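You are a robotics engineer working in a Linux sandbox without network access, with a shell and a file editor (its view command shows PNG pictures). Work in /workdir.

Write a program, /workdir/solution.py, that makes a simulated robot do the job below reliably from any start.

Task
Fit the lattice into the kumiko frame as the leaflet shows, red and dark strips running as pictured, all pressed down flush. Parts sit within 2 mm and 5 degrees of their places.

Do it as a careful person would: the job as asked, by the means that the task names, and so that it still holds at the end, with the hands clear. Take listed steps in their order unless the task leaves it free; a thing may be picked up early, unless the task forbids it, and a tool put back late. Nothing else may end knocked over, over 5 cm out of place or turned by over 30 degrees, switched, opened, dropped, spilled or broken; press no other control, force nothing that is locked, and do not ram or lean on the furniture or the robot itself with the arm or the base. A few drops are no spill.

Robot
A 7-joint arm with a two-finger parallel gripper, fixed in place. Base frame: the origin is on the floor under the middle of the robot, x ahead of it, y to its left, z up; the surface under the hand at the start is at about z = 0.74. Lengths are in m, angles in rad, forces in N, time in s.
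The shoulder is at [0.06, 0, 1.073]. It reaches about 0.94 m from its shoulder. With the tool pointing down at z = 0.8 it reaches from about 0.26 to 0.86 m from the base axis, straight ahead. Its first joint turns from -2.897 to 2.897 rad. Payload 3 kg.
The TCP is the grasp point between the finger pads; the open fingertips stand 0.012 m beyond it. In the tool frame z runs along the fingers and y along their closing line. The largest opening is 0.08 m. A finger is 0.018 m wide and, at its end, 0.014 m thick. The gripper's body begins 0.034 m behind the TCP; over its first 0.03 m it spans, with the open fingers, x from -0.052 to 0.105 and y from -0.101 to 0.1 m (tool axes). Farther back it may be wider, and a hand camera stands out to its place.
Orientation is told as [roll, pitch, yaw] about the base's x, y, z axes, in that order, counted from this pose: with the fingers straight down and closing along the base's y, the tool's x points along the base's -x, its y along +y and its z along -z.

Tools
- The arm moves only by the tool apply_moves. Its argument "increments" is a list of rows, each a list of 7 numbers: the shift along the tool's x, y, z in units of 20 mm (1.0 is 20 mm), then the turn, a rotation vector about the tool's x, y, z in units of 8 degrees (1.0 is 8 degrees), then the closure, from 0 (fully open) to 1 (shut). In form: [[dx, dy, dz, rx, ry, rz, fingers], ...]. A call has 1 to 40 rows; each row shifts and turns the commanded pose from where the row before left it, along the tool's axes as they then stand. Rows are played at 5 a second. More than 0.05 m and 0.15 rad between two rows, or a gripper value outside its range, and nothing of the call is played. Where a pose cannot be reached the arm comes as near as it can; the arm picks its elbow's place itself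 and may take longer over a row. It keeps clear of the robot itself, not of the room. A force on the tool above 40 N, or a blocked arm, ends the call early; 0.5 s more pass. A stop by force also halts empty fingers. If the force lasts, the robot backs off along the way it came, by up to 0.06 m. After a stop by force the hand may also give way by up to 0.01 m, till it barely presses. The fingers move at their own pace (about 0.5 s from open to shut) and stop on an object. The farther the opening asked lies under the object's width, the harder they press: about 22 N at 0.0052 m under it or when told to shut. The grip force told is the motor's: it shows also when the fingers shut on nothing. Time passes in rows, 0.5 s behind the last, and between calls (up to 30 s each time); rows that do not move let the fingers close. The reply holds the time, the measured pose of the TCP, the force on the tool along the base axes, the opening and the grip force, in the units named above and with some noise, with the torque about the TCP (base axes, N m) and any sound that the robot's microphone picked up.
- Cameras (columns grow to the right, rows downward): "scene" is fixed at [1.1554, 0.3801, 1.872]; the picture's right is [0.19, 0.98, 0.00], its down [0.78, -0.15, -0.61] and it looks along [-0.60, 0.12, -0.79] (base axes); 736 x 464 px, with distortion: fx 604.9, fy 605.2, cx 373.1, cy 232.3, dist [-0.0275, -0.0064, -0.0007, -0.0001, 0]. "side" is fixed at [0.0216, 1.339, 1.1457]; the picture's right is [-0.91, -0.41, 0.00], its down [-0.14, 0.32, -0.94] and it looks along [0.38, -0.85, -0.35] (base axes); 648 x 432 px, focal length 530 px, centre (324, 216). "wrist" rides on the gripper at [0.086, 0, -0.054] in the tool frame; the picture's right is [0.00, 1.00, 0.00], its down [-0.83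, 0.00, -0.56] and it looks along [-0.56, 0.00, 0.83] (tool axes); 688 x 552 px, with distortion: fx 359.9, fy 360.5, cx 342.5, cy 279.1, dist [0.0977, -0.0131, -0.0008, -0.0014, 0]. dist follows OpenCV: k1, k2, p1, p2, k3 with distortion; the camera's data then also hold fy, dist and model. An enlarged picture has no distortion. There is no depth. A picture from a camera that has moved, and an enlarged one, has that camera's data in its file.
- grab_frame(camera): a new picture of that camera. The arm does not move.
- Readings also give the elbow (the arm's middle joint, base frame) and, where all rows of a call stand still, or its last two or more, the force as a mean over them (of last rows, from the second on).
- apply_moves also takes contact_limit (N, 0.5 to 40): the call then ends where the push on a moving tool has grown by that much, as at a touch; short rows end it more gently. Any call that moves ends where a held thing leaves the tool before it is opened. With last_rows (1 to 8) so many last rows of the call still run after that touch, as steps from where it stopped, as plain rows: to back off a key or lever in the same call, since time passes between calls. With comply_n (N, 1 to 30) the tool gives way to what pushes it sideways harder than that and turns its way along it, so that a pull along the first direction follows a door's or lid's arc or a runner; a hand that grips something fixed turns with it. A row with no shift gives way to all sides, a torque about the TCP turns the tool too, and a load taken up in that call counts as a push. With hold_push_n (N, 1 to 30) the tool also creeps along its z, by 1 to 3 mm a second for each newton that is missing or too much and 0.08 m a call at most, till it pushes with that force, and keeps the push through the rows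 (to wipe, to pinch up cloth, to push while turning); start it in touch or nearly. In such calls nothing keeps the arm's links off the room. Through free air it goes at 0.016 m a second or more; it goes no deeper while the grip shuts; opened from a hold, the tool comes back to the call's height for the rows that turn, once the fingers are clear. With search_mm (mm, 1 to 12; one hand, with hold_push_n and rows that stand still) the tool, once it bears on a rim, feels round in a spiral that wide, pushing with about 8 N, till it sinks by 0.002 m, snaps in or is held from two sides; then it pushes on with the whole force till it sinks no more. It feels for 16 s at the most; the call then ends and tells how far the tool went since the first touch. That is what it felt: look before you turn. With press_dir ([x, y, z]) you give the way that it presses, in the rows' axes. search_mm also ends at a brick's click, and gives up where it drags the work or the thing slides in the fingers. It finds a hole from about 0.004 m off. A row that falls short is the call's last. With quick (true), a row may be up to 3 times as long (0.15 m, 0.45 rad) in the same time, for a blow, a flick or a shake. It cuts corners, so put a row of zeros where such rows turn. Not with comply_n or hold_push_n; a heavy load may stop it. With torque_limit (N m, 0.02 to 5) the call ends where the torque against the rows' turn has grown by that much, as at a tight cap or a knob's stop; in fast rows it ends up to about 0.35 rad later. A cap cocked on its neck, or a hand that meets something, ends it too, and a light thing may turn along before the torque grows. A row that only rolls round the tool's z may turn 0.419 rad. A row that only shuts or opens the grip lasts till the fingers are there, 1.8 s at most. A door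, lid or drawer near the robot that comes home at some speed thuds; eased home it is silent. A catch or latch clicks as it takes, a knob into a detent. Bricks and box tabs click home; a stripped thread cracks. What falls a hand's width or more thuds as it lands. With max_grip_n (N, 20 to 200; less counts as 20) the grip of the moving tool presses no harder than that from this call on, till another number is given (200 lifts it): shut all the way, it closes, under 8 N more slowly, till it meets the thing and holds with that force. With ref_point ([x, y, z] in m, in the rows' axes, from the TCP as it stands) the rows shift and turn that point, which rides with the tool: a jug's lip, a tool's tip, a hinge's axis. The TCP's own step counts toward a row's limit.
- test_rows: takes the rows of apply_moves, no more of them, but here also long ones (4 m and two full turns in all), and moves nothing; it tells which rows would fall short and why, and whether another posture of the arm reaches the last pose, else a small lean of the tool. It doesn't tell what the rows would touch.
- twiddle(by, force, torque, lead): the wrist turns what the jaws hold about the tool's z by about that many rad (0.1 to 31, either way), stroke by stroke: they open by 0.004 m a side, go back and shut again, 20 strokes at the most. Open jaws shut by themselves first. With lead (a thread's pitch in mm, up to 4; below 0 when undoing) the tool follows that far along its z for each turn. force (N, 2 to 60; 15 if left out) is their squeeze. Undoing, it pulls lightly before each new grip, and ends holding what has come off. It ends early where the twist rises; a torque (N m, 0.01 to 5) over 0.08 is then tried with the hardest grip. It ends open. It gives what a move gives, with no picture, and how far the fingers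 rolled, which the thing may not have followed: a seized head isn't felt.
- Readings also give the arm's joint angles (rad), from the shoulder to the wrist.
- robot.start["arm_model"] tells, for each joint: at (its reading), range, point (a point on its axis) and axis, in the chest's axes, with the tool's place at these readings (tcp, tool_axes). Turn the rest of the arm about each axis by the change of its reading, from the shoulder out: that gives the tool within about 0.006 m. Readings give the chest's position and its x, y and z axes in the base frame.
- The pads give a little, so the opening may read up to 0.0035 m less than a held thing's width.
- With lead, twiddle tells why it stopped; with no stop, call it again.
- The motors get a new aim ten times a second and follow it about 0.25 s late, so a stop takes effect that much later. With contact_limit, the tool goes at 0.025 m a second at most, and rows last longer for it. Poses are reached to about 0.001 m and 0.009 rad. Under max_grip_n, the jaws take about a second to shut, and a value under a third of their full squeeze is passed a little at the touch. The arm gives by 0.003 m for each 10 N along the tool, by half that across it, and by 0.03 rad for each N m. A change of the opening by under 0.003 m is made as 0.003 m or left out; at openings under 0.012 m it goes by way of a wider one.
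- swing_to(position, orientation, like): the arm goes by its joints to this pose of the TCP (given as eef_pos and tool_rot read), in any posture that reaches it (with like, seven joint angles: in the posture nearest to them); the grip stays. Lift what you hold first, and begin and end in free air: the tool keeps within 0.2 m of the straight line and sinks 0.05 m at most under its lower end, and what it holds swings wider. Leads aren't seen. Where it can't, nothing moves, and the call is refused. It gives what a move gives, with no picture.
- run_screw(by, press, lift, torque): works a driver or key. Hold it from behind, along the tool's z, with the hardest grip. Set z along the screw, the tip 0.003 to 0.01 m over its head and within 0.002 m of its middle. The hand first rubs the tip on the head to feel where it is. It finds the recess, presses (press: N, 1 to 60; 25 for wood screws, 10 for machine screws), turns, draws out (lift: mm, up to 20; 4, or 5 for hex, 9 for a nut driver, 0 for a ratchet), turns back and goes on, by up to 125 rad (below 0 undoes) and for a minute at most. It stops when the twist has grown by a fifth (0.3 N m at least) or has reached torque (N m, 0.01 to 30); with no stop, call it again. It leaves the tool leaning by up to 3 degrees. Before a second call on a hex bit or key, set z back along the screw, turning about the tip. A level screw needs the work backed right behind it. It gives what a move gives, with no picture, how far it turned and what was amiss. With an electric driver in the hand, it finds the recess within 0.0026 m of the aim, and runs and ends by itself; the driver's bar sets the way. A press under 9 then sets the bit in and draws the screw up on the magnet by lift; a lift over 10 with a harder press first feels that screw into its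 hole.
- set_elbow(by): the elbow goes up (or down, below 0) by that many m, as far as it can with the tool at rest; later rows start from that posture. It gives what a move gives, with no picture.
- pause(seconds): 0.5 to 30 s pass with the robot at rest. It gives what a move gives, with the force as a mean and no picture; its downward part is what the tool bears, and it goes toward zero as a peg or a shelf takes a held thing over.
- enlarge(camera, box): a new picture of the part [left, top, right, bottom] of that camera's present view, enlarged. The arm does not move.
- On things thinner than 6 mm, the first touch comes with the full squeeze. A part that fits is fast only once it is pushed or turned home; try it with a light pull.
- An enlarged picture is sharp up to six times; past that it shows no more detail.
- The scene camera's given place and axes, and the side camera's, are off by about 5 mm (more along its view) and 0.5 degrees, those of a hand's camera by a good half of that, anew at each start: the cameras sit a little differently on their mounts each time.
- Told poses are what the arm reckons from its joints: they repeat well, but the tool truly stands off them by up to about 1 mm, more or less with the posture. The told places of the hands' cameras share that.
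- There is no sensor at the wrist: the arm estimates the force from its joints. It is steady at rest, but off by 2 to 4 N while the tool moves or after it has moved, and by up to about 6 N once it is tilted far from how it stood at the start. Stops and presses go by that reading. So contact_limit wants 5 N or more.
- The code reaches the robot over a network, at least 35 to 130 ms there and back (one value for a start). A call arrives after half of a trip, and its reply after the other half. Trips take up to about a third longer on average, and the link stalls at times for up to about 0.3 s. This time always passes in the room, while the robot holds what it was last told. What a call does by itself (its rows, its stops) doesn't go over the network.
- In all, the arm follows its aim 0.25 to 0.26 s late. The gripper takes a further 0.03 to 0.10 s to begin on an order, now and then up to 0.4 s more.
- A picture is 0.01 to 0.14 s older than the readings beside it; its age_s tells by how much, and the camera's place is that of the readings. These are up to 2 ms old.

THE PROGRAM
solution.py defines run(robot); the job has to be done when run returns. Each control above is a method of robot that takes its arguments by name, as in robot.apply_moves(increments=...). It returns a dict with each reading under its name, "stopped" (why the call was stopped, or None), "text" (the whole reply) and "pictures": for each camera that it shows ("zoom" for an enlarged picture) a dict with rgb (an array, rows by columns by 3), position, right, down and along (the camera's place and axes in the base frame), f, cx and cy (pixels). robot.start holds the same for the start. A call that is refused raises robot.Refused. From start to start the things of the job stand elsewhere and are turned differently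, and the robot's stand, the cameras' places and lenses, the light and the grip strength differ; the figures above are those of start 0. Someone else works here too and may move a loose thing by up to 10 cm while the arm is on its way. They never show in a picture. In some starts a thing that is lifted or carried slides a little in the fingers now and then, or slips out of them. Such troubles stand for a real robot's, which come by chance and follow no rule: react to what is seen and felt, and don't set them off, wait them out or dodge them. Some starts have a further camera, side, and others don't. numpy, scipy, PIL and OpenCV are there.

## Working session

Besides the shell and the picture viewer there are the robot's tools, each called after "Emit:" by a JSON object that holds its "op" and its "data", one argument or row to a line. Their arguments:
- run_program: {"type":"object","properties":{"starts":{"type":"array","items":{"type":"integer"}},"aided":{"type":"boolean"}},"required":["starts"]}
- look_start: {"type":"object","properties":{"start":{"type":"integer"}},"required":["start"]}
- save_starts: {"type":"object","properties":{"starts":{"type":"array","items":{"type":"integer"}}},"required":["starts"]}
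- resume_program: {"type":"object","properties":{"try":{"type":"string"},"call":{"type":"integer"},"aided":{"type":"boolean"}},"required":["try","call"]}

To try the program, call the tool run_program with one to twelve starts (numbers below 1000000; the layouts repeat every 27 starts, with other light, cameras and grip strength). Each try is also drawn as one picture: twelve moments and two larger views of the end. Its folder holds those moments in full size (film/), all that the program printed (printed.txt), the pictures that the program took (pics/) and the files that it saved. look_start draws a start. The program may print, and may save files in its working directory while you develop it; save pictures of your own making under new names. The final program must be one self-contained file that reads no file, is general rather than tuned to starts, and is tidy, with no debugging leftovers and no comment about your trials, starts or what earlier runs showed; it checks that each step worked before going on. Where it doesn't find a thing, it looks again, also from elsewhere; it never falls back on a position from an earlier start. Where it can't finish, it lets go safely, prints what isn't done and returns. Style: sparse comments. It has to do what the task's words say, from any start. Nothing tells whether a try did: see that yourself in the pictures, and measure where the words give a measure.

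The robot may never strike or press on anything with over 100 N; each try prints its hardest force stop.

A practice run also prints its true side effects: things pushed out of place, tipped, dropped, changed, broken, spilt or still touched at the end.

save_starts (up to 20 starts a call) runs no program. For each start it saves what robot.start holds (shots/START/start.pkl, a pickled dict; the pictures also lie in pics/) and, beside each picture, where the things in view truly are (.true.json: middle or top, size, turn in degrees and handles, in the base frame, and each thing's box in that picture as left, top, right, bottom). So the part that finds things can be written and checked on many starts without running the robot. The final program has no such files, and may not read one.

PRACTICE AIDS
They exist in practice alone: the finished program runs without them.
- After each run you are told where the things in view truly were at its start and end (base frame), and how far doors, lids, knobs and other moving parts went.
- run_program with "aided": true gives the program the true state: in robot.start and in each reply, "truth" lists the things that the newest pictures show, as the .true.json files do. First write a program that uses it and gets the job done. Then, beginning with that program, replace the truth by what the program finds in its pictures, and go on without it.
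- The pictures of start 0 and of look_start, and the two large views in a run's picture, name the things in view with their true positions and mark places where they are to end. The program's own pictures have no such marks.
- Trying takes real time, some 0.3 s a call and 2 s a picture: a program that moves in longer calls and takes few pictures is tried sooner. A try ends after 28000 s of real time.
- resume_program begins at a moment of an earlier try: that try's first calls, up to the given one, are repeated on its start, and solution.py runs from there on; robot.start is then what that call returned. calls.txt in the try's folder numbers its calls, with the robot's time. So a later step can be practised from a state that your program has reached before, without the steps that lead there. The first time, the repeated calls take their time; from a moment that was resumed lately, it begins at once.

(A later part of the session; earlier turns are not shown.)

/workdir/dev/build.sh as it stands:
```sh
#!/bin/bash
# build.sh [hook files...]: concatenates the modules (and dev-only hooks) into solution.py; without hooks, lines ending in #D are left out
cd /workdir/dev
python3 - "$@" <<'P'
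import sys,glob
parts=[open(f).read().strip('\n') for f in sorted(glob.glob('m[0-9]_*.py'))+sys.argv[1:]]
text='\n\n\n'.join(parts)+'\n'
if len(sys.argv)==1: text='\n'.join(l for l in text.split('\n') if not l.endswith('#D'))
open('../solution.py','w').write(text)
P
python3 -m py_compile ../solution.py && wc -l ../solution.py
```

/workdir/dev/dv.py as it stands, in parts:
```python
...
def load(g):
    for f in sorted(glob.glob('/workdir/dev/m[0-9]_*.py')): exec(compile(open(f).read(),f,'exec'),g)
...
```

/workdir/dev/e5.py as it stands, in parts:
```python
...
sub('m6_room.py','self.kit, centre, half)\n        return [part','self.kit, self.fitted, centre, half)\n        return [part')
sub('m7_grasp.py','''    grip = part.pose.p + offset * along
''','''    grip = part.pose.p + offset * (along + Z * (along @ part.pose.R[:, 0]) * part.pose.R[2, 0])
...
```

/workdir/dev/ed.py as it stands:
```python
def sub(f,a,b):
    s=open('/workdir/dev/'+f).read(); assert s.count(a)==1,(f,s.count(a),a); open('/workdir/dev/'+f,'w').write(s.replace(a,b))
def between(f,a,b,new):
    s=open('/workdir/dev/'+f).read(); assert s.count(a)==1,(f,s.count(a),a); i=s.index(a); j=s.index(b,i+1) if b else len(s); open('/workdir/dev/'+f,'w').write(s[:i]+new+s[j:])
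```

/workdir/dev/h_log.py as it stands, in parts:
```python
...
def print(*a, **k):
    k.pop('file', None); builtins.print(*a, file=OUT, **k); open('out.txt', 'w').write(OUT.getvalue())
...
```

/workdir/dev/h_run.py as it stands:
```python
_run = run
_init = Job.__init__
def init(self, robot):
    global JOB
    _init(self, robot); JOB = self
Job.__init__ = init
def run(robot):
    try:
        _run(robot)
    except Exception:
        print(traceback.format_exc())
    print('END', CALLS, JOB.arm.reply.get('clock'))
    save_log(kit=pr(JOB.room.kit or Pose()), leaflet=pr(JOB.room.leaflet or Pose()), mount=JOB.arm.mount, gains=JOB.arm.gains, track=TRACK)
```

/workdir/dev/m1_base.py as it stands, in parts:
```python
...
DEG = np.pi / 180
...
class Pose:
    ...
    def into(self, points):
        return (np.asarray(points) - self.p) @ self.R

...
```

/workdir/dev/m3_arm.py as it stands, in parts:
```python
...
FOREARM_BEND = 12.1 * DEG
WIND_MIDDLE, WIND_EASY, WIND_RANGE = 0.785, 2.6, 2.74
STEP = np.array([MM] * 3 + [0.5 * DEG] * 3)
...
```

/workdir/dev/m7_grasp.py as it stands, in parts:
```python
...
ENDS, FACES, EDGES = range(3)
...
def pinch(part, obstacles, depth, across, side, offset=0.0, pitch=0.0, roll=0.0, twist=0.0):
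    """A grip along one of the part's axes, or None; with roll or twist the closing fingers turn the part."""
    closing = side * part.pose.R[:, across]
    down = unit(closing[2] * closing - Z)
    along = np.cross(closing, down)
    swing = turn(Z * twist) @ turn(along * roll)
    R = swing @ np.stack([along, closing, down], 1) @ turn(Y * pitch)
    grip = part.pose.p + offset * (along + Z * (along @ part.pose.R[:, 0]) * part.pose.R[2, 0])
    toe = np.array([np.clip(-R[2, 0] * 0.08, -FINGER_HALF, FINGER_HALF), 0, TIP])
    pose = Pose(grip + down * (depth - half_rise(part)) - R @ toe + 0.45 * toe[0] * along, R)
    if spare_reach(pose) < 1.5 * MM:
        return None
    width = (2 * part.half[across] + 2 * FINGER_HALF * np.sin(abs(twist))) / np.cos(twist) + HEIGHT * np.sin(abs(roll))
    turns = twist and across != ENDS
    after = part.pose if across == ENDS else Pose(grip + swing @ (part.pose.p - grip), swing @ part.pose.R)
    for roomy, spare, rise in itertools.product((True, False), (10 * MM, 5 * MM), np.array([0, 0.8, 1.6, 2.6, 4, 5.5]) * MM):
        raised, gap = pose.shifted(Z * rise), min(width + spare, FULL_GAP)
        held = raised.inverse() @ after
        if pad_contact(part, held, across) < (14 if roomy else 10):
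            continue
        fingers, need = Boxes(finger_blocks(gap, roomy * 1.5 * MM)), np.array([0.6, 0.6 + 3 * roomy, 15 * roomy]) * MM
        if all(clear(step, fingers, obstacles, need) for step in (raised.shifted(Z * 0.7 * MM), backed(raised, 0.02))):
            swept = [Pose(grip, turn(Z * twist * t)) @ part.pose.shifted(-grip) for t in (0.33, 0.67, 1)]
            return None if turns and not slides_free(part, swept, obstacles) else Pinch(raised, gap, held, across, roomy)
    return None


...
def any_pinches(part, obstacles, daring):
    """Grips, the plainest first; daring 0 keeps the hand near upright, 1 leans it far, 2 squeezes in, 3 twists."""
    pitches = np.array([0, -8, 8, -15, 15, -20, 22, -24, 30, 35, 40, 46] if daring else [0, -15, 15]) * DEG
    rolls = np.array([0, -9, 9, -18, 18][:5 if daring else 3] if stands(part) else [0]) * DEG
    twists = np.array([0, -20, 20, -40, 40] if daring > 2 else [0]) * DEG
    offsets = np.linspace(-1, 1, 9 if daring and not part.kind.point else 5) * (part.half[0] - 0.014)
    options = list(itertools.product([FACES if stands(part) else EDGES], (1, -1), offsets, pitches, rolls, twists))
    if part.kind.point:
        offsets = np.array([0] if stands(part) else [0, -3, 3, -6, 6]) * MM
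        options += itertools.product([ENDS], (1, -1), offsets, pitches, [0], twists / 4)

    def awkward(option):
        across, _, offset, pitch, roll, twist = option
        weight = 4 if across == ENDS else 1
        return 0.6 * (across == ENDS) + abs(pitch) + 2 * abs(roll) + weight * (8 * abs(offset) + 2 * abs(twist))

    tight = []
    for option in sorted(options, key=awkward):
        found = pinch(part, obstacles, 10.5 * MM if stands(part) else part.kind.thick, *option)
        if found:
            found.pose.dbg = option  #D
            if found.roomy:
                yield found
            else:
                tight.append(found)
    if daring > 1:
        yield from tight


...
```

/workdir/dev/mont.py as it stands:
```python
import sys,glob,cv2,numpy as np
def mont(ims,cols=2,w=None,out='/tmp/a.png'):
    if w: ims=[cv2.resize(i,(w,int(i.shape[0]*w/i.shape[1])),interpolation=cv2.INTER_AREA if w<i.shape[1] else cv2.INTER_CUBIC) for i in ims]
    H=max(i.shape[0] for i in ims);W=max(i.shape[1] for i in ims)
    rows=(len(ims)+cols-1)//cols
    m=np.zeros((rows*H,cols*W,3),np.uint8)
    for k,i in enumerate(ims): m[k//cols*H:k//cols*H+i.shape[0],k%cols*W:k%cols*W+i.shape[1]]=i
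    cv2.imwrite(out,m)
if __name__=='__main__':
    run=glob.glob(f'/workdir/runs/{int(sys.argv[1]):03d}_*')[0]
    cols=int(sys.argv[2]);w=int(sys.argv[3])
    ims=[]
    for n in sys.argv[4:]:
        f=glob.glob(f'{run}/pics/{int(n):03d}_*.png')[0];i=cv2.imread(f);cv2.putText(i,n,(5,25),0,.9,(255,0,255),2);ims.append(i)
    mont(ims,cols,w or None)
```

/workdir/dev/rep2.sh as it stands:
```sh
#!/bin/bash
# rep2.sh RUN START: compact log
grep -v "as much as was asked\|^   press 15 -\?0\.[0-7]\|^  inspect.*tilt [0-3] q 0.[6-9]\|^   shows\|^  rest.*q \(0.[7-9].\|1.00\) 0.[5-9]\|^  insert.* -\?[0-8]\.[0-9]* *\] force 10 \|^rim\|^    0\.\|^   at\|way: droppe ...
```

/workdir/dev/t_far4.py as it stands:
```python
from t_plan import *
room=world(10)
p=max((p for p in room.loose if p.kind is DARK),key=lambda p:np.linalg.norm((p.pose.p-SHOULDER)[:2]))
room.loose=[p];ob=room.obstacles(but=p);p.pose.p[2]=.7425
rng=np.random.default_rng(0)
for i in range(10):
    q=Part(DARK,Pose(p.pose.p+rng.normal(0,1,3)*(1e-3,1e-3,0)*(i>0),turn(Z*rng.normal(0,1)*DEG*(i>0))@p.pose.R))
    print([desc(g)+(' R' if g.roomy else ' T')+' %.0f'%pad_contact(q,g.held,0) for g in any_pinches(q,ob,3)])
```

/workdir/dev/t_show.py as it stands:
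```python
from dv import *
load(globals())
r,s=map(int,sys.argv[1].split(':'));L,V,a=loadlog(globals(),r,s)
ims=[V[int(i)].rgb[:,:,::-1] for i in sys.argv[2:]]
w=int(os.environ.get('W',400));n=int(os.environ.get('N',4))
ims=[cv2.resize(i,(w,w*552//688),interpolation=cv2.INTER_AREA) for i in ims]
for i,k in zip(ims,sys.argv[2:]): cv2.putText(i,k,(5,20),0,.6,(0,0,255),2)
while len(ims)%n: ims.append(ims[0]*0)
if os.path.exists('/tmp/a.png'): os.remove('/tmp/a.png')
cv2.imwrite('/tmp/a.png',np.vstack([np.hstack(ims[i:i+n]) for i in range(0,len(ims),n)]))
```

View /workdir/runs/034_start10/film.png

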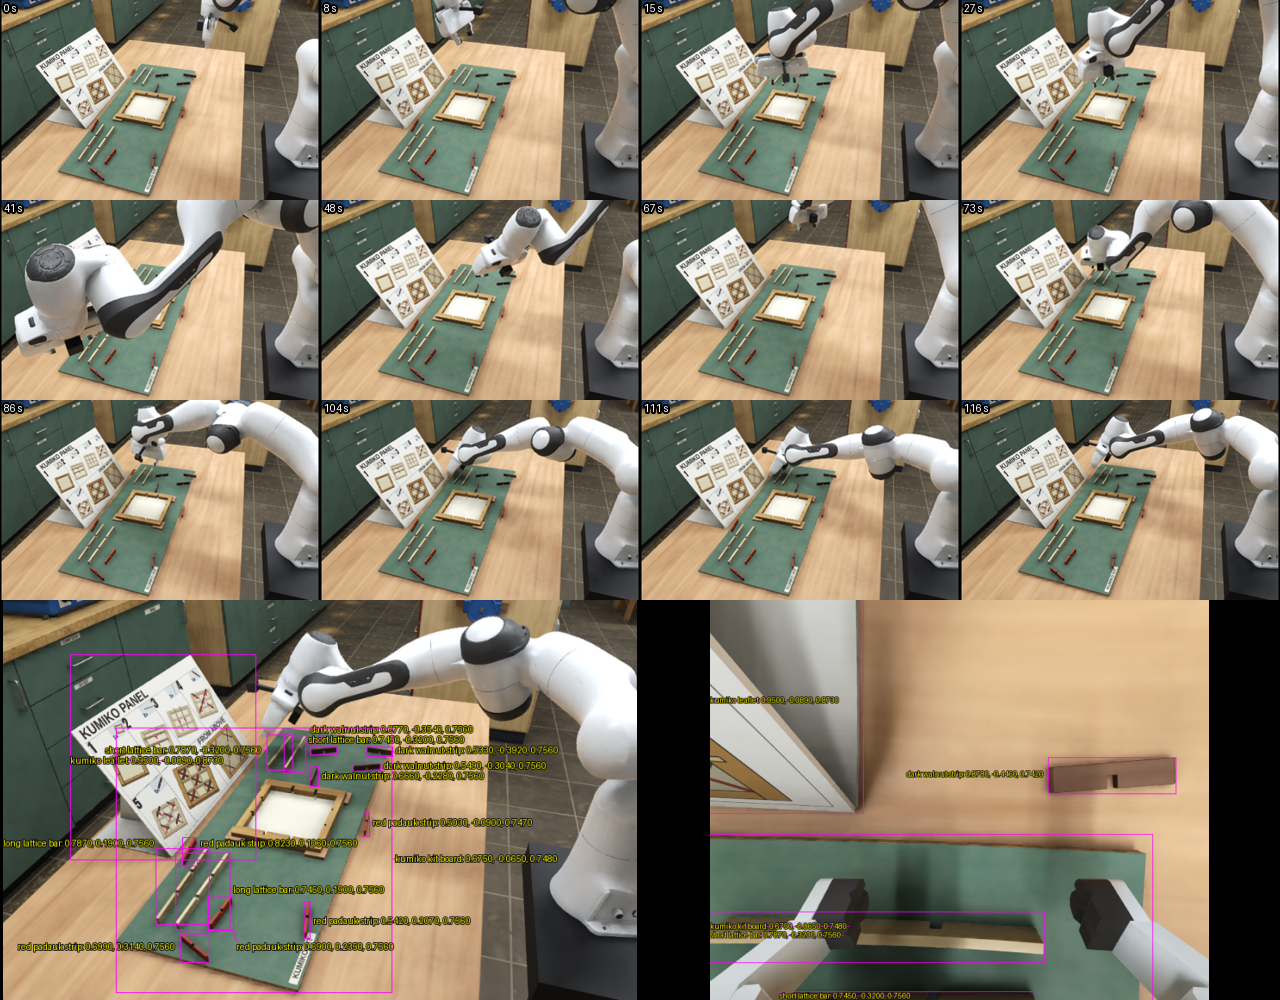

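```bash
cd /workdir; ls runs/034_start10 runs/034_start10/film; tail -30 runs/034_start10/calls.txt | cut -c1-150; cat runs/034_start10/printed.txt | tail -5; grep -l "has moved" runs/*/out.txt
```

```text
runs/034_start10:
calls.txt
film
film.png
log.pkl
out.txt
pics
printed.txt
solution.py

runs/034_start10/film:
00_0s.png
01_8s.png
02_15s.png
03_27s.png
04_41s.png
05_48s.png
06_67s.png
07_73s.png
08_86s.png
09_104s.png
10_111s.png
11_116s.png
40 72.5 s set_elbow
41 75.8 s apply_moves
42 76.8 s set_elbow
43 76.9 s grab_frame
44 78.0 s set_elbow
45 86.1 s apply_moves
46 87.2 s set_elbow
47 87.3 s grab_frame
48 98.1 s apply_moves
49 99.1 s apply_moves
50 100.6 s set_elbow
51 102.7 s apply_moves
52 102.7 s test_rows
53 104.3 s apply_moves
54 104.5 s test_rows
55 106.1 s apply_moves
56 106.2 s test_rows
57 107.8 s apply_moves
58 107.9 s test_rows
59 109.4 s apply_moves
60 109.5 s test_rows
61 111.1 s apply_moves
62 111.2 s test_rows
63 113.0 s apply_moves
64 113.1 s test_rows
65 114.8 s apply_moves
66 114.9 s test_rows
67 115.0 s grab_frame
68 115.2 s grab_frame
69 116.4 s apply_moves
runs/023_start23/out.txt
runs/025_start68/out.txt
runs/025_start74/out.txt
runs/031_start26/out.txt
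```

```bash
cd /workdir/dev; python3 - <<'P'
from ed import *
sub('m3_arm.py','0.785, 2.6, 2.74','0.785, 2.6, 2.8')
sub('m7_grasp.py','''        options += itertools.product([ENDS], (1, -1), offsets, pitches, [0], twists / 4)''','''        twists = np.array([0, -4, 4, -7.5, 7.5, -10, 10] if daring > 2 else [0]) * DEG
        options += itertools.product([ENDS], (1, -1), offsets, pitches, [0], twists)''')
P
./build.sh h_log.py h_run.py; python3 t_far4.py; python3 t_plan.py | cut -c1-200
```

```text
2047 ../solution.py
['E o0 p30 r0 t-7 T 12', 'E o3 p35 r0 t-7 T 22', 'E o6 p35 r0 t-7 T 12', 'E o3 p35 r0 t-10 T 16']
['E o0 p30 r0 t-7 T 12', 'E o6 p35 r0 t-7 T 12', 'E o3 p35 r0 t-10 T 16']
['E o0 p30 r0 t-7 T 12', 'E o3 p35 r0 t-7 T 22', 'E o6 p35 r0 t-7 T 12', 'E o3 p35 r0 t-10 T 16']
['E o3 p30 r0 t-7 R 22', 'E o0 p30 r0 t-7 T 12', 'E o3 p35 r0 t-7 T 22', 'E o6 p35 r0 t-7 T 12', 'E o3 p30 r0 t-10 T 18', 'E o3 p35 r0 t-10 T 16']
['E o6 p35 r0 t-7 T 12', 'E o3 p35 r0 t-10 T 16']
['E o0 p30 r0 t-7 T 12', 'E o3 p35 r0 t-7 T 22', 'E o6 p35 r0 t-7 T 12', 'E o3 p35 r0 t-10 T 16']
['E o0 p35 r0 t-7 T 10', 'E o3 p35 r0 t-7 T 22', 'E o6 p35 r0 t-7 T 12', 'E o3 p35 r0 t-10 T 16']
['E o0 p30 r0 t-7 T 12', 'E o3 p35 r0 t-7 T 22', 'E o6 p35 r0 t-7 T 12', 'E o3 p35 r0 t-10 T 16']
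['E o0 p30 r0 t-7 T 12', 'E o3 p35 r0 t-7 T 22', 'E o6 p35 r0 t-7 T 12', 'E o3 p35 r0 t-10 T 16']
['E o3 p35 r0 t-10 T 16']
0 4s shor t0 u0.21 v-0.11 r0.84: F o0 p-8 r18 t0 | dark t0 u0.38 v0.02 r0.83: F o0 p-24 r0 t0 | dark t0 u0.15 v0.15 r0.58: F o10 p0 r-18 t0
1 13s dark t0 u0.30 v-0.14 r0.86: none DRAG [44. 41.] daring F o10 p-24 r-18 t20 tight
3 2s red  t0 u-0.20 v0.15 r0.55: F o-21 p30 r0 t0
4 56s long t0 u-0.13 v0.16 r0.77: none shove [-43.   2.] daring F o-79 p-20 r-18 t20 tight | dark t90 u0.24 v0.18 r0.84: none DRAG [-27. -29.] daring D o-21 p30 r0 t20
5 1s long t0 u-0.30 v0.17 r0.85: F o0 p8 r-18 t0
6 33s long t0 u0.04 v0.16 r0.82: none shove [ -3. -43.] | dark t0 u0.30 v0.15 r0.86: F o-10 p8 r18 t0
9 11s dark t0 u0.29 v-0.14 r0.86: none DRAG [-25.  -1.] daring F o21 p-24 r18 t-20
10 6s dark t90 u0.30 v0.18 r0.87: none daring E o3 p35 r0 t-7 tight
12 2s red  t0 u-0.28 v-0.14 r0.84: F o-21 p8 r-18 t0
13 6s red  t90 u-0.26 v-0.17 r0.83: none DRAG [24. -6.] daring E o6 p30 r0 t4 | dark t0 u0.35 v-0.09 r0.84: F o0 p-8 r-18 t0
14 3s shor t0 u0.31 v0.16 r0.88: F o-72 p15 r-18 t0
16 3s red  t90 u-0.24 v0.18 r0.86: none DRAG [ 22. -34.] daring D o21 p-15 r0 t-20 | dark t0 u0.23 v0.16 r0.87: F o-21 p15 r18 t0
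18 6s red  t0 u-0.27 v-0.15 r0.85: F o10 p-24 r0 t0
19 1s long t0 u-0.15 v0.14 r0.74: F o0 p0 r18 t0
20 5s red  t90 u-0.27 v0.18 r0.81: none DRAG [-25.   3.] daring E o-3 p8 r0 t4 tight
22 35s shor t0 u0.12 v-0.02 r0.63: none shove [ -1. -28.] daring F o72 p0 r0 t0 tight
23 12s red  t0 u-0.26 v0.17 r0.52: F o-21 p30 r0 t0 | red  t90 u-0.29 v-0.16 r0.84: none DRAG [24. -5.] daring E o0 p-20 r0 t0 tight | dark t0 u0.34 v-0.11 r0.85: E o0 p35 r0 t0
24 1s shor t0 u0.32 v0.17 r0.89: F o36 p-20 r-18 t0
25 5s red  t90 u-0.27 v0.20 r0.82: none daring D o0 p35 r0 t0 tight
26 12s dark t0 u0.30 v-0.14 r0.86: none DRAG [33. 23.] daring E o0 p30 r0 t-4 tight
```

```bash
cd /workdir/dev; python3 - <<'P'
from ed import *
sub('m7_grasp.py','< (14 if roomy else 10):','< 14:')
P
./build.sh h_log.py h_run.py; python3 t_far4.py | cut -c1-60
```

```text
2047 ../solution.py
['E o3 p35 r0 t-7 T 22', 'E o3 p35 r0 t-10 T 16']
['E o3 p35 r0 t-10 T 16']
['E o3 p35 r0 t-7 T 22', 'E o3 p35 r0 t-10 T 16']
['E o3 p30 r0 t-7 R 22', 'E o3 p35 r0 t-7 T 22', 'E o3 p30 r
['E o3 p35 r0 t-10 T 16']
['E o3 p35 r0 t-7 T 22', 'E o3 p35 r0 t-10 T 16']
['E o3 p35 r0 t-7 T 22', 'E o3 p35 r0 t-10 T 16']
['E o3 p35 r0 t-7 T 22', 'E o3 p35 r0 t-10 T 16']
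['E o3 p35 r0 t-7 T 22', 'E o3 p35 r0 t-10 T 16']
['E o3 p35 r0 t-10 T 16']
```

Emit:
{"op": "run_program", "data": {
  "starts": [10,24,25,26,23,11],
  "aided": true
}}

```text
start 10: the program ran to its end; ended at 1543 s after 1036 calls; force stops 0; side effects: none; picture: runs/035_start10/film.png
truly, at the start (base frame, m): long lattice bar middle [0.787, 0.19, 0.756], turned -89.0 degrees; short lattice bar middle [0.787, -0.32, 0.756], turned -91.0 degrees; long lattice bar middle [0.745, 0.19, 0.756], turned -92.0 degrees; short lattice bar middle [0.745, -0.32, 0.756], turned -89.0 degrees; red padauk strip middle [0.823, 0.106, 0.756], turned 98.0 degrees; dark walnut strip middle [0.666, -0.228, 0.756], turned -86.0 degrees; red padauk strip middle [0.69, 0.235, 0.756], turned -96.0 degrees; dark walnut strip middle [0.849, -0.364, 0.742], turned -83.0 degrees; red padauk strip middle [0.503, -0.09, 0.747], turned 96.0 degrees; dark walnut strip middle [0.533, -0.392, 0.756], turned 179.0 degrees; red padauk strip middle [0.542, 0.207, 0.756], turned 103.0 degrees; dark walnut strip middle [0.677, -0.354, 0.756], turned 27.0 degrees; red padauk strip middle [0.699, 0.314, 0.756], turned 157.0 degrees; dark walnut strip middle [0.549, -0.304, 0.756], turned 26.0 degrees; oak kumiko frame middle [0.665, -0.065, 0.758], turned -90.0 degrees; kumiko kit board middle [0.675, -0.065, 0.748], turned -90.0 degrees
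truly, at the end (base frame, m): long lattice bar middle [0.694, -0.065, 0.759], turned -90.0 degrees; short lattice bar middle [0.666, -0.093, 0.759], turned 180.0 degrees; long lattice bar middle [0.638, -0.065, 0.759], turned -90.0 degrees; short lattice bar middle [0.666, -0.037, 0.759], turned 180.0 degrees; red padauk strip middle [0.61, -0.009, 0.759], turned -45.0 degrees; dark walnut strip middle [0.666, -0.065, 0.759], turned -135.0 degrees; red padauk strip middle [0.666, -0.065, 0.759], turned 135.0 degrees; dark walnut strip middle [0.849, -0.364, 0.742], turned -83.0 degrees; red padauk strip middle [0.61, -0.121, 0.759], turned 45.0 degrees; dark walnut strip middle [0.609, -0.009, 0.759], turned -135.0 degrees; red padauk strip middle [0.722, -0.009, 0.759], turned 45.0 degrees; dark walnut strip middle [0.722, -0.121, 0.759], turned 45.0 degrees; red padauk strip middle [0.722, -0.121, 0.759], turned -45.0 degrees; dark walnut strip middle [0.722, -0.009, 0.759], turned -45.0 degrees; kumiko leaflet middle [0.95, -0.089, 0.873], turned -91.0 degrees; oak kumiko frame middle [0.666, -0.065, 0.758], turned -90.0 degrees

start 24: the program ran to its end; ended at 1087 s after 762 calls; force stops 0; side effects: none; picture: runs/035_start24/film.png
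truly, at the start (base frame, m): long lattice bar middle [0.787, 0.14, 0.756], turned -89.0 degrees; short lattice bar middle [0.834, -0.437, 0.756], turned 94.0 degrees; long lattice bar middle [0.859, 0.205, 0.753], turned -108.0 degrees; short lattice bar middle [0.535, -0.113, 0.756], turned -99.0 degrees; red padauk strip middle [0.757, 0.052, 0.756], turned 94.0 degrees; dark walnut strip middle [0.733, -0.297, 0.756], turned -51.0 degrees; red padauk strip middle [0.676, 0.144, 0.756], turned 153.0 degrees; dark walnut strip middle [0.65, -0.383, 0.756], turned 158.0 degrees; red padauk strip middle [0.628, 0.198, 0.756], turned -159.0 degrees; dark walnut strip middle [0.824, -0.295, 0.756], turned -85.0 degrees; red padauk strip middle [0.538, 0.101, 0.756], turned 18.0 degrees; dark walnut strip middle [0.501, -0.377, 0.749], turned 142.0 degrees; red padauk strip middle [0.671, 0.273, 0.756], turned -75.0 degrees; dark walnut strip middle [0.567, -0.475, 0.756], turned 172.0 degrees; oak kumiko frame middle [0.665, -0.115, 0.758], turned -90.0 degrees; kumiko kit board middle [0.675, -0.115, 0.748], turned -90.0 degrees
truly, at the end (base frame, m): long lattice bar middle [0.638, -0.116, 0.759], turned -90.0 degrees; short lattice bar middle [0.666, -0.143, 0.759], turned 180.0 degrees; long lattice bar middle [0.694, -0.116, 0.759], turned -90.0 degrees; short lattice bar middle [0.666, -0.088, 0.759], turned 180.0 degrees; red padauk strip middle [0.666, -0.116, 0.759], turned -45.0 degrees; dark walnut strip middle [0.722, -0.06, 0.759], turned -45.0 degrees; red padauk strip middle [0.61, -0.06, 0.759], turned 135.0 degrees; dark walnut strip middle [0.666, -0.116, 0.759], turned -135.0 degrees; red padauk strip middle [0.61, -0.171, 0.759], turned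 -135.0 degrees; dark walnut strip middle [0.61, -0.06, 0.759], turned -135.0 degrees; red padauk strip middle [0.722, -0.172, 0.759], turned -45.0 degrees; dark walnut strip middle [0.61, -0.172, 0.759], turned 135.0 degrees; red padauk strip middle [0.722, -0.06, 0.759], turned -135.0 degrees; dark walnut strip middle [0.722, -0.172, 0.759], turned -135.0 degrees; oak kumiko frame middle [0.666, -0.116, 0.758], turned -90.0 degrees; kumiko kit board middle [0.675, -0.115, 0.748], turned -90.0 degrees

start 25: the program ran to its end; ended at 1264 s after 892 calls; force stops 0; side effects: none; picture: runs/035_start25/film.png
truly, at the start (base frame, m): long lattice bar middle [0.783, 0.106, 0.756], turned 93.0 degrees; short lattice bar middle [0.533, -0.349, 0.756], turned 66.0 degrees; long lattice bar middle [0.745, 0.14, 0.756], turned -91.0 degrees; short lattice bar middle [0.823, -0.455, 0.756], turned 18.0 degrees; red padauk strip middle [0.862, 0.156, 0.742], turned 121.0 degrees; dark walnut strip middle [0.69, -0.267, 0.756], turned 36.0 degrees; red padauk strip middle [0.669, 0.037, 0.756], turned 3.0 degrees; dark walnut strip middle [0.66, -0.5, 0.756], turned 61.0 degrees; red padauk strip middle [0.572, 0.168, 0.756], turned 92.0 degrees; dark walnut strip middle [0.768, -0.351, 0.756], turned 160.0 degrees; red padauk strip middle [0.611, 0.246, 0.756], turned -41.0 degrees; dark walnut strip middle [0.696, -0.32, 0.756], turned -177.0 degrees; red padauk strip middle [0.593, 0.075, 0.756], turned 43.0 degrees; dark walnut strip middle [0.782, -0.263, 0.756], turned -173.0 degrees; oak kumiko frame middle [0.665, -0.115, 0.758], turned -90.0 degrees; kumiko kit board middle [0.675, -0.115, 0.748], turned -90.0 degrees
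truly, at the end (base frame, m): long lattice bar middle [0.694, -0.115, 0.759], turned 90.0 degrees; short lattice bar middle [0.666, -0.087, 0.759], turned 0.0 degrees; long lattice bar middle [0.638, -0.115, 0.759], turned -90.0 degrees; short lattice bar middle [0.666, -0.143, 0.759], turned 0.0 degrees; red padauk strip middle [0.61, -0.171, 0.759], turned 45.0 degrees; dark walnut strip middle [0.722, -0.059, 0.759], turned -45.0 degrees; red padauk strip middle [0.666, -0.115, 0.759], turned -45.0 degrees; dark walnut strip middle [0.61, -0.171, 0.759], turned -45.0 degrees; red padauk strip middle [0.722, -0.059, 0.759], turned 45.0 degrees; dark walnut strip middle [0.61, -0.059, 0.759], turned -135.0 degrees; red padauk strip middle [0.61, -0.059, 0.759], turned 135.0 degrees; dark walnut strip middle [0.722, -0.171, 0.759], turned -135.0 degrees; red padauk strip middle [0.722, -0.171, 0.759], turned -45.0 degrees; dark walnut strip middle [0.666, -0.115, 0.759], turned -135.0 degrees; oak kumiko frame middle [0.666, -0.115, 0.758], turned -90.0 degrees; kumiko kit board middle [0.675, -0.115, 0.748], turned -90.0 degrees

start 26: the program ran to its end; ended at 1700 s after 849 calls; force stops 0; side effects: none; picture: runs/035_start26/film.png
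truly, at the start (base frame, m): long lattice bar middle [0.571, 0.136, 0.749], turned -61.0 degrees; short lattice bar middle [0.161, 0.604, 0.756], turned -107.0 degrees; long lattice bar middle [0.598, 0.258, 0.756], turned 134.0 degrees; short lattice bar middle [0.181, 0.765, 0.756], turned -123.0 degrees; red padauk strip middle [0.402, 0.385, 0.756], turned -60.0 degrees; dark walnut strip middle [0.413, 0.733, 0.756], turned -23.0 degrees; red padauk strip middle [0.499, 0.281, 0.756], turned 101.0 degrees; dark walnut strip middle [0.36, 0.803, 0.756], turned -10.0 degrees; red padauk strip middle [0.601, 0.402, 0.756], turned -39.0 degrees; dark walnut strip middle [0.316, 0.542, 0.756], turned 72.0 degrees; red padauk strip middle [0.752, 0.276, 0.756], turned 96.0 degrees; dark walnut strip middle [0.298, 0.781, 0.756], turned -7.0 degrees; red padauk strip middle [0.69, 0.412, 0.756], turned 70.0 degrees; dark walnut strip middle [0.221, 0.698, 0.756], turned -36.0 degrees; kumiko leaflet middle [0.261, 0.295, 0.873], turned 135.0 degrees
truly, at the end (base frame, m): long lattice bar middle [0.643, 0.241, 0.757], turned -75.0 degrees; short lattice bar middle [0.081, 0.764, 0.756], turned -106.0 degrees; long lattice bar middle [0.639, 0.289, 0.754], turned 131.0 degrees; short lattice bar middle [0.081, 0.928, 0.743], turned -134.0 degrees; red padauk strip middle [0.326, 0.552, 0.756], turned -59.0 degrees; dark walnut strip middle [0.327, 0.893, 0.751], turned -22.0 degrees; red padauk strip middle [0.559, 0.325, 0.756], turned 105.0 degrees; dark walnut strip middle [0.274, 0.962, 0.751], turned -10.0 degrees; red padauk strip middle [0.524, 0.57, 0.756], turned -38.0 degrees; dark walnut strip middle [0.243, 0.706, 0.751], turned 69.0 degrees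; red padauk strip middle [0.677, 0.446, 0.756], turned 97.0 degrees; dark walnut strip middle [0.214, 0.937, 0.751], turned -6.0 degrees; red padauk strip middle [0.619, 0.578, 0.751], turned 71.0 degrees; dark walnut strip middle [0.14, 0.859, 0.756], turned -35.0 degrees; oak kumiko frame middle [0.394, 0.666, 0.758], turned 136.0 degrees; kumiko kit board middle [0.387, 0.658, 0.748], turned 136.0 degrees

start 23: the program ran to its end; ended at 1326 s after 953 calls; force stops 0; side effects: none; picture: runs/035_start23/film.png
truly, at the start (base frame, m): long lattice bar middle [0.568, 0.228, 0.756], turned 136.0 degrees; short lattice bar middle [0.188, 0.597, 0.756], turned 23.0 degrees; long lattice bar middle [0.598, 0.258, 0.756], turned 133.0 degrees; short lattice bar middle [0.253, 0.717, 0.756], turned 132.0 degrees; red padauk strip middle [0.433, 0.358, 0.756], turned 138.0 degrees; dark walnut strip middle [0.311, 0.816, 0.756], turned 148.0 degrees; red padauk strip middle [0.542, 0.192, 0.756], turned 101.0 degrees; dark walnut strip middle [0.147, 0.693, 0.756], turned 151.0 degrees; red padauk strip middle [0.786, 0.256, 0.756], turned -8.0 degrees; dark walnut strip middle [0.365, 0.601, 0.756], turned 136.0 degrees; red padauk strip middle [0.791, 0.405, 0.742], turned -42.0 degrees; dark walnut strip middle [0.274, 0.561, 0.756], turned -41.0 degrees; red padauk strip middle [0.706, 0.47, 0.756], turned -143.0 degrees; dark walnut strip middle [0.275, 0.75, 0.756], turned 105.0 degrees; kumiko leaflet middle [0.273, 0.294, 0.873], turned 135.0 degrees; oak kumiko frame middle [0.474, 0.495, 0.758], turned 135.0 degrees
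truly, at the end (base frame, m): long lattice bar middle [0.454, 0.476, 0.759], turned 135.0 degrees; short lattice bar middle [0.494, 0.476, 0.759], turned -135.0 degrees; long lattice bar middle [0.494, 0.516, 0.759], turned 135.0 degrees; short lattice bar middle [0.454, 0.516, 0.759], turned 45.0 degrees; red padauk strip middle [0.474, 0.417, 0.759], turned 90.0 degrees; dark walnut strip middle [0.474, 0.575, 0.759], turned -180.0 degrees; red padauk strip middle [0.395, 0.496, 0.759], turned 180.0 degrees; dark walnut strip middle [0.474, 0.417, 0.759], turned 0.0 degrees; red padauk strip middle [0.474, 0.496, 0.759], turned 180.0 degrees; dark walnut strip middle [0.553, 0.496, 0.759], turned 90.0 degrees; red padauk strip middle [0.474, 0.575, 0.759], turned -90.0 degrees; dark walnut strip middle [0.395, 0.496, 0.759], turned -90.0 degrees; red padauk strip middle [0.554, 0.496, 0.759], turned 180.0 degrees; dark walnut strip middle [0.474, 0.496, 0.759], turned 90.0 degrees; oak kumiko frame middle [0.474, 0.496, 0.758], turned 135.0 degrees; kumiko kit board middle [0.467, 0.488, 0.748], turned 135.0 degrees

start 11: the program ran to its end; ended at 1115 s after 791 calls; force stops 0; side effects: none; picture: runs/035_start11/film.png
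truly, at the start (base frame, m): long lattice bar middle [0.733, 0.308, 0.756], turned -88.0 degrees; short lattice bar middle [0.825, -0.314, 0.756], turned -119.0 degrees; long lattice bar middle [0.811, 0.191, 0.756], turned 91.0 degrees; short lattice bar middle [0.745, -0.27, 0.756], turned -89.0 degrees; red padauk strip middle [0.81, 0.02, 0.756], turned -93.0 degrees; dark walnut strip middle [0.725, -0.373, 0.756], turned 2.0 degrees; red padauk strip middle [0.852, 0.272, 0.742], turned -89.0 degrees; dark walnut strip middle [0.576, -0.313, 0.756], turned -162.0 degrees; red padauk strip middle [0.531, 0.116, 0.756], turned 101.0 degrees; dark walnut strip middle [0.579, -0.377, 0.756], turned 59.0 degrees; red padauk strip middle [0.667, 0.371, 0.756], turned -57.0 degrees; dark walnut strip middle [0.641, -0.376, 0.756], turned -56.0 degrees; red padauk strip middle [0.589, 0.125, 0.756], turned 168.0 degrees; dark walnut strip middle [0.453, -0.263, 0.747], turned -74.0 degrees
truly, at the end (base frame, m): long lattice bar middle [0.638, -0.015, 0.759], turned -90.0 degrees; short lattice bar middle [0.666, -0.043, 0.759], turned -180.0 degrees; long lattice bar middle [0.694, -0.015, 0.759], turned 90.0 degrees; short lattice bar middle [0.666, 0.013, 0.759], turned -180.0 degrees; red padauk strip middle [0.61, 0.041, 0.759], turned -45.0 degrees; dark walnut strip middle [0.666, -0.015, 0.759], turned 45.0 degrees; red padauk strip middle [0.61, -0.071, 0.759], turned -135.0 degrees; dark walnut strip middle [0.61, 0.041, 0.759], turned -135.0 degrees; red padauk strip middle [0.666, -0.015, 0.759], turned -45.0 degrees; dark walnut strip middle [0.722, 0.041, 0.759], turned 135.0 degrees; red padauk strip middle [0.722, 0.041, 0.759], turned -135.0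 degrees; dark walnut strip middle [0.722, -0.071, 0.759], turned 45.0 degrees; red padauk strip middle [0.722, -0.071, 0.759], turned 135.0 degrees; dark walnut strip middle [0.61, -0.071, 0.759], turned -45.0 degrees; oak kumiko frame middle [0.666, -0.015, 0.758], turned -90.0 degrees; kumiko kit board middle [0.675, -0.015, 0.748], turned -90.0 degrees
```

```bash
cd /workdir/dev; ./rep2.sh 035 26 | cut -c1-2500; echo; ./rep2.sh 035 10 | cut -c1-1500
```

```text
survey [2, 2, 5, 5] 12;TA: the part did not touch the frame.;survey [1, 4, 5, 3] 26; inspect: no red strip [ 18 -89 -11] q 0.83 29; stage red strip [ 1 -1 -0.021 0 0 0 ] True; inspect dark strip [ 67 9 -12] tilt 90 q 0.37 36; inspect dark strip [ 67 8 -12] tilt 90 q 0.39 39; inspect dark strip [ 67 8 -12] tilt 90 q 0.37 42; shove dark strip [-25 -0 -0] True;TA: the dark strip has moved.;survey [1, 4, 5, 1] 53; inspect: no red strip [ 18 -89 -11] q 0.89 56; inspect dark strip [ 68 9 -12] tilt 90 q 0.34 59; inspect dark strip [ 68 8 -12] tilt 90 q 0.38 62; inspect dark strip [ 68 8 -12] tilt 90 q 0.33 65; shove dark strip [-25 -0 -0] True;TA: the dark strip has moved.;survey [1, 1, 4, 2] 76; inspect: no red strip [ 18 -89 -11] q 0.74 79; inspect dark strip [ 68 9 -15] tilt 89 q 0.26 82; inspect dark strip [ 68 8 -12] tilt 90 q 0.35 85; inspect dark strip [ 68 8 -12] tilt 90 q 0.34 88; shove dark strip [-25 -0 -0] True;TA: the dark strip has moved.;survey [1, 2, 5, 0] 99; inspect: no red strip [ 18 -89 -11] q 0.85 102; inspect long bar [-308 189 -24] tilt 90 q 0.80 105; stage long bar [2 1 0.059 0 0 0 ] True; inspect: no long bar [-300 60 -15] q 1.00 109;TA: no long bar is in sight.;survey [1, 5, 5, 0] 119; inspect: no short bar [ 71 -44 -5] q 0.33 122; inspect: no long bar [407 -54 -9] q 0.21 125;TA: no long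 bar is in sight.;survey [3, 2, 4, 3] 135; inspect dark strip [ 68 8 -15] tilt 101 q 0.32 138; inspect dark strip [ 68 10 -12] tilt 90 q 0.32 141; inspect dark strip [ 69 8 -18] tilt 84 q 0.28 144;TA: no way to grip a dark strip.;survey [3, 2, 4, 2] 154; inspect dark strip [ 68 8 -12] tilt 90 q 0.39 157; inspect dark strip [ 67 8 -12] tilt 90 q 0.38 160; inspect: no dark strip [ 67 8 -12] q 0.38 163; inspect: no long bar [ 394 -159 -19] q 0.36 166; inspect short bar [362 109 -10] tilt 0 q 0.46 169; inspect: no short bar [362 109 -10] q 0.46 172; inspect: no long bar [265 159 -15] q 0.30 175; inspect: no short bar [ 261 -167 -10] q 0.37 178;TA: no long bar is in sight.;survey [5, 3, 4, 4] 188; inspect: no long bar [218 324 -21] q 0.54 191; inspect short bar [ 189 -157 -20] tilt 7 q 0.31 194; inspect long bar [ 160 -158 -8] tilt 11 q 0.35 197; inspect: no long bar [ 160 -158 -8] q 0.35 200; inspect: no long bar [252 167 -25] q 0.27 203; inspect: no long bar [ 486 -202 -20] q 0.37 206; inspect: no long bar [406 -51 -8] q 0.20 209;TA: no long bar is in sight.;survey [3, 0, 4, 1] 219; inspect: no long bar [265 -48 -15] q 0.31 222; inspect: no long bar [ -21 -1

survey [2, 2, 5, 5] 12; insert short bar [-0.18 0.12 0.3 ] force 20 [123] 31; stage short bar [1 1 0 0 0.157 0 ] True; stage red strip [ 0 -1 0 0 0 0] True; stage red strip [1 1 0 0 0 0] True; press 15 6.9 None; press 25 -0.2 None; inspect dark strip [299 184 -25] tilt 90 q 0.78 118; stage dark strip [ 0 1 0.003 0.611 0 -0.131] False;TA: no free way for the hand.;survey [0, 0, 0, 2] 128; inspect dark strip [299 184 -25] tilt 90 q 0.77 131; inspect dark strip [299 184 -25] tilt 90 q 0.74 134; stage dark strip [ 0 1 0.003 0.611 0 -0.131] False;TA: no free way for the hand.;survey [0, 0, 0, 0] 144;TA: no dark strip is in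 sight.;survey [0, 0, 0, 1] 154; inspect dark strip [299 184 -25] tilt 90 q 0.77 157; stage dark strip [ 0 1 0.003 0.611 0 -0.175] False;TA: no free way for the hand.;survey [0, 0, 0, 0] 167;TA: no dark strip is in sight.;survey [0, 0, 0, 1] 177; inspect dark strip [299 184 -25] tilt 90 q 0.67 180; stage dark strip [ 0 1 0.003 0.611 0 -0.175] False;TA: no free way for the hand.;survey [0, 0, 0, 0] 190;TA: no dark strip is in sight.;survey [0, 0, 0, 1] 200; inspect dark strip [299 184 -25] tilt 90 q 0.79 203; stage dark strip [ 0 1 0.003 0.611 0 -0.175] False;TA: no free way for the hand.;survey [0, 0, 0, 0] 213;TA: no dark strip is in sight.;survey [0, 0, 0, 1] 223; inspect dark strip [299 184 -25] tilt 90 q 0.78 226; stage dark strip [ 0 1 0.003 0.611 0 -0.175] False;TA: no free way for the hand.;survey [0, 0, 0, 0] 236;TA: no dark strip is in sight.;survey [0, 
```

View /workdir/runs/035_start26/film.png

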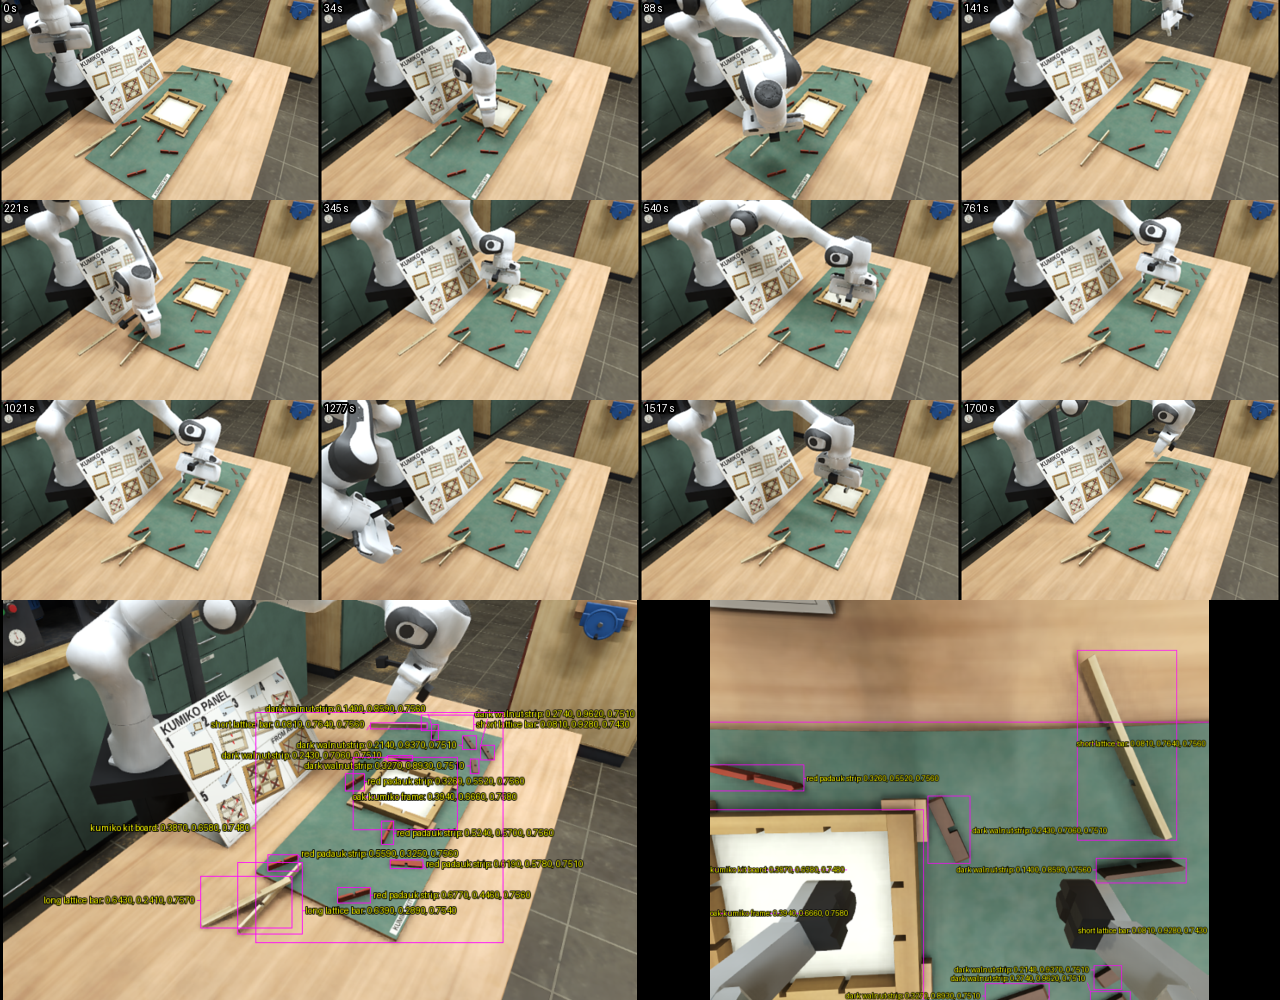

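```bash
cd /workdir/dev; head -22 ../runs/035_start26/out.txt | cut -c1-150; sed -n 40,85p ../runs/035_start26/calls.txt | tr '\n' ';'; python3 t_show.py 35:26 12 13 14 15 16 17 18 19; python3 - <<'P'
from dv import *
load(globals())
L=pickle.load(open('/workdir/runs/035_start26/log.pkl','rb'));kit=Pose(*L['kit'])
print()
for i,t in enumerate(L['track'][26:58]): print(i+26,np.round(kit.into(t[0])*1e3),np.round(t[4],1),t[5],end=' | ')
P
```

```text
rim 0.6 0.9806362378976486 [ 1.073 -0.082 -0.389 -2.179  0.754  2.384]
    0.9820193637621023 [ 1.066  0.42  -0.841 -1.237  0.792  2.281]
survey [2, 2, 5, 5] leaflet [  8. 197. -27.] 12
  inspect long bar [-255.   80.  -10.] tilt 0 q 0.81 15
Trying again: the part did not touch the frame.
   at [49] 16
survey [1, 4, 5, 3] leaflet [ 11. 196. -27.] 26
  inspect: no red strip [ 18. -89. -11.] q 0.83 29
  inspect red strip [  4.  67. -10.] tilt 0 q 0.86 32
  stage red strip [ 1.    -1.    -0.021  0.     0.     0.   ] True
  inspect dark strip [ 67.   9. -12.] tilt 90 q 0.37 36
  inspect dark strip [ 67.   8. -12.] tilt 90 q 0.39 39
  inspect dark strip [ 67.   8. -12.] tilt 90 q 0.37 42
  shove dark strip [-25.  -0.  -0.] True
Trying again: the dark strip has moved.
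   at [113] 43
survey [1, 4, 5, 1] leaflet [ 11. 196. -27.] 53
  inspect: no red strip [ 18. -89. -11.] q 0.89 56
  inspect dark strip [ 68.   9. -12.] tilt 90 q 0.34 59
  inspect dark strip [ 68.   8. -12.] tilt 90 q 0.38 62
  inspect dark strip [ 68.   8. -12.] tilt 90 q 0.33 65
  shove dark strip [-25.  -0.  -0.] True
40 76.1 s set_elbow;41 76.1 s grab_frame;42 77.1 s set_elbow;43 80.3 s apply_moves;44 81.4 s set_elbow;45 81.4 s grab_frame;46 82.4 s set_elbow;47 83.5 s apply_moves;48 84.4 s set_elbow;49 84.5 s grab_frame;50 88.4 s set_elbow;51 93.4 s apply_moves;52 93.4 s grab_frame;53 94.4 s apply_moves;54 95.6 s apply_moves;55 97.0 s apply_moves;56 98.1 s apply_moves;57 99.1 s apply_moves;58 100.5 s apply_moves;59 102.7 s apply_moves;60 103.7 s apply_moves;61 104.8 s apply_moves;62 106.0 s apply_moves;63 107.2 s apply_moves;64 109.8 s apply_moves;65 110.7 s apply_moves;66 111.9 s apply_moves;67 114.6 s apply_moves;68 115.6 s apply_moves;69 116.8 s apply_moves;70 118.9 s apply_moves;71 120.2 s apply_moves;72 121.5 s apply_moves;73 122.3 s apply_moves;74 124.3 s apply_moves;75 124.4 s grab_frame;76 126.5 s apply_moves;77 126.5 s grab_frame;78 128.8 s apply_moves;79 128.8 s grab_frame;80 131.2 s apply_moves;81 131.3 s grab_frame;82 133.4 s apply_moves;83 134.2 s set_elbow;84 134.3 s grab_frame;85 135.3 s set_elbow;
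26 [-219.   68.  108.] [-0.3  1.1  0.1] 12 | 27 [-219.   68.  108.] [-0.3  0.9  0.2] 12 | 28 [-219.   68.  108.] [-0.3  0.9  0.3] 13 | 29 [-337.   53.   86.] [-0.2  0.7  0.5] 13 | 30 [-336.   53.   86.] [0.7 0.3 0.3] 13 | 31 [-336.   53.   86.] [0.6 0.3 0.2] 14 | 32 [-269.   19.   96.] [ 1.3 -0.7  1. ] 14 | 33 [-270.   19.   96.] [ 1.1 -0.7  0.9] 14 | 34 [-270.   19.   96.] [ 1.1 -0.7  1. ] 15 | 35 [-273.   79.   25.] [ 0.3 -1.2  2. ] 15 | 36 [-273.   79.   18.] [ 0.4 -0.9  1.7] 16 | 37 [-273.   80.   18.] [-0.2 -0.7  1. ] 16 | 38 [-273.   79.    0.] [ 0.2 -0.1  0.6] 16 | 39 [-273.   80.    0.] [ 0.3 -0.3  0.6] 16 | 40 [-273.   80.    0.] [ 0.1 -0.2  0.7] 16 | 41 [-273.   79.   25.] [-0.3 -0.4 -0.3] 16 | 42 [-22. -36.  31.] [ 4.3 -8.8  2.5] 16 | 43 [-22. -35.  28.] [ 5.  -9.   4.7] 16 | 44 [-20. -36.  27.] [ 6.  -8.9  4. ] 16 | 45 [-20. -36.  26.] [ 7.8 -9.4  4.2] 16 | 46 [-18. -36.  26.] [ 7.  -7.8  3.1] 16 | 47 [-19. -37.   9.] [ 8.  -9.   4.2] 16 | 48 [-19. -36.   8.] [ 8.  -8.1  3.4] 16 | 49 [-18. -36.  27.] [ 6.2 -6.4 -1. ] 16 | 50 [-254.   30.   19.] [-0.2 -0.1  0.5] 16 | 51 [-254.   30.   10.] [ 0.4 -0.2  0.5] 16 | 52 [-257.   30.   12.] [-0.1 -0.2  0.3] 16 | 53 [-257.   30.    1.] [ 0.5 -1.3  2.2] 16 | 54 [-257.   30.    1.] [ 0.5 -1.   1.9] 16 | 55 [-257.   30.   25.] [ 0.2 -0.7 -1.1] 16 | 56 [-257.   30.   46.] [ 0.4 -0.3 -0.1] 16 | 57 [-362.  -59.  217.] [ 0.9 -1.1 -1.4] 16 | 
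```

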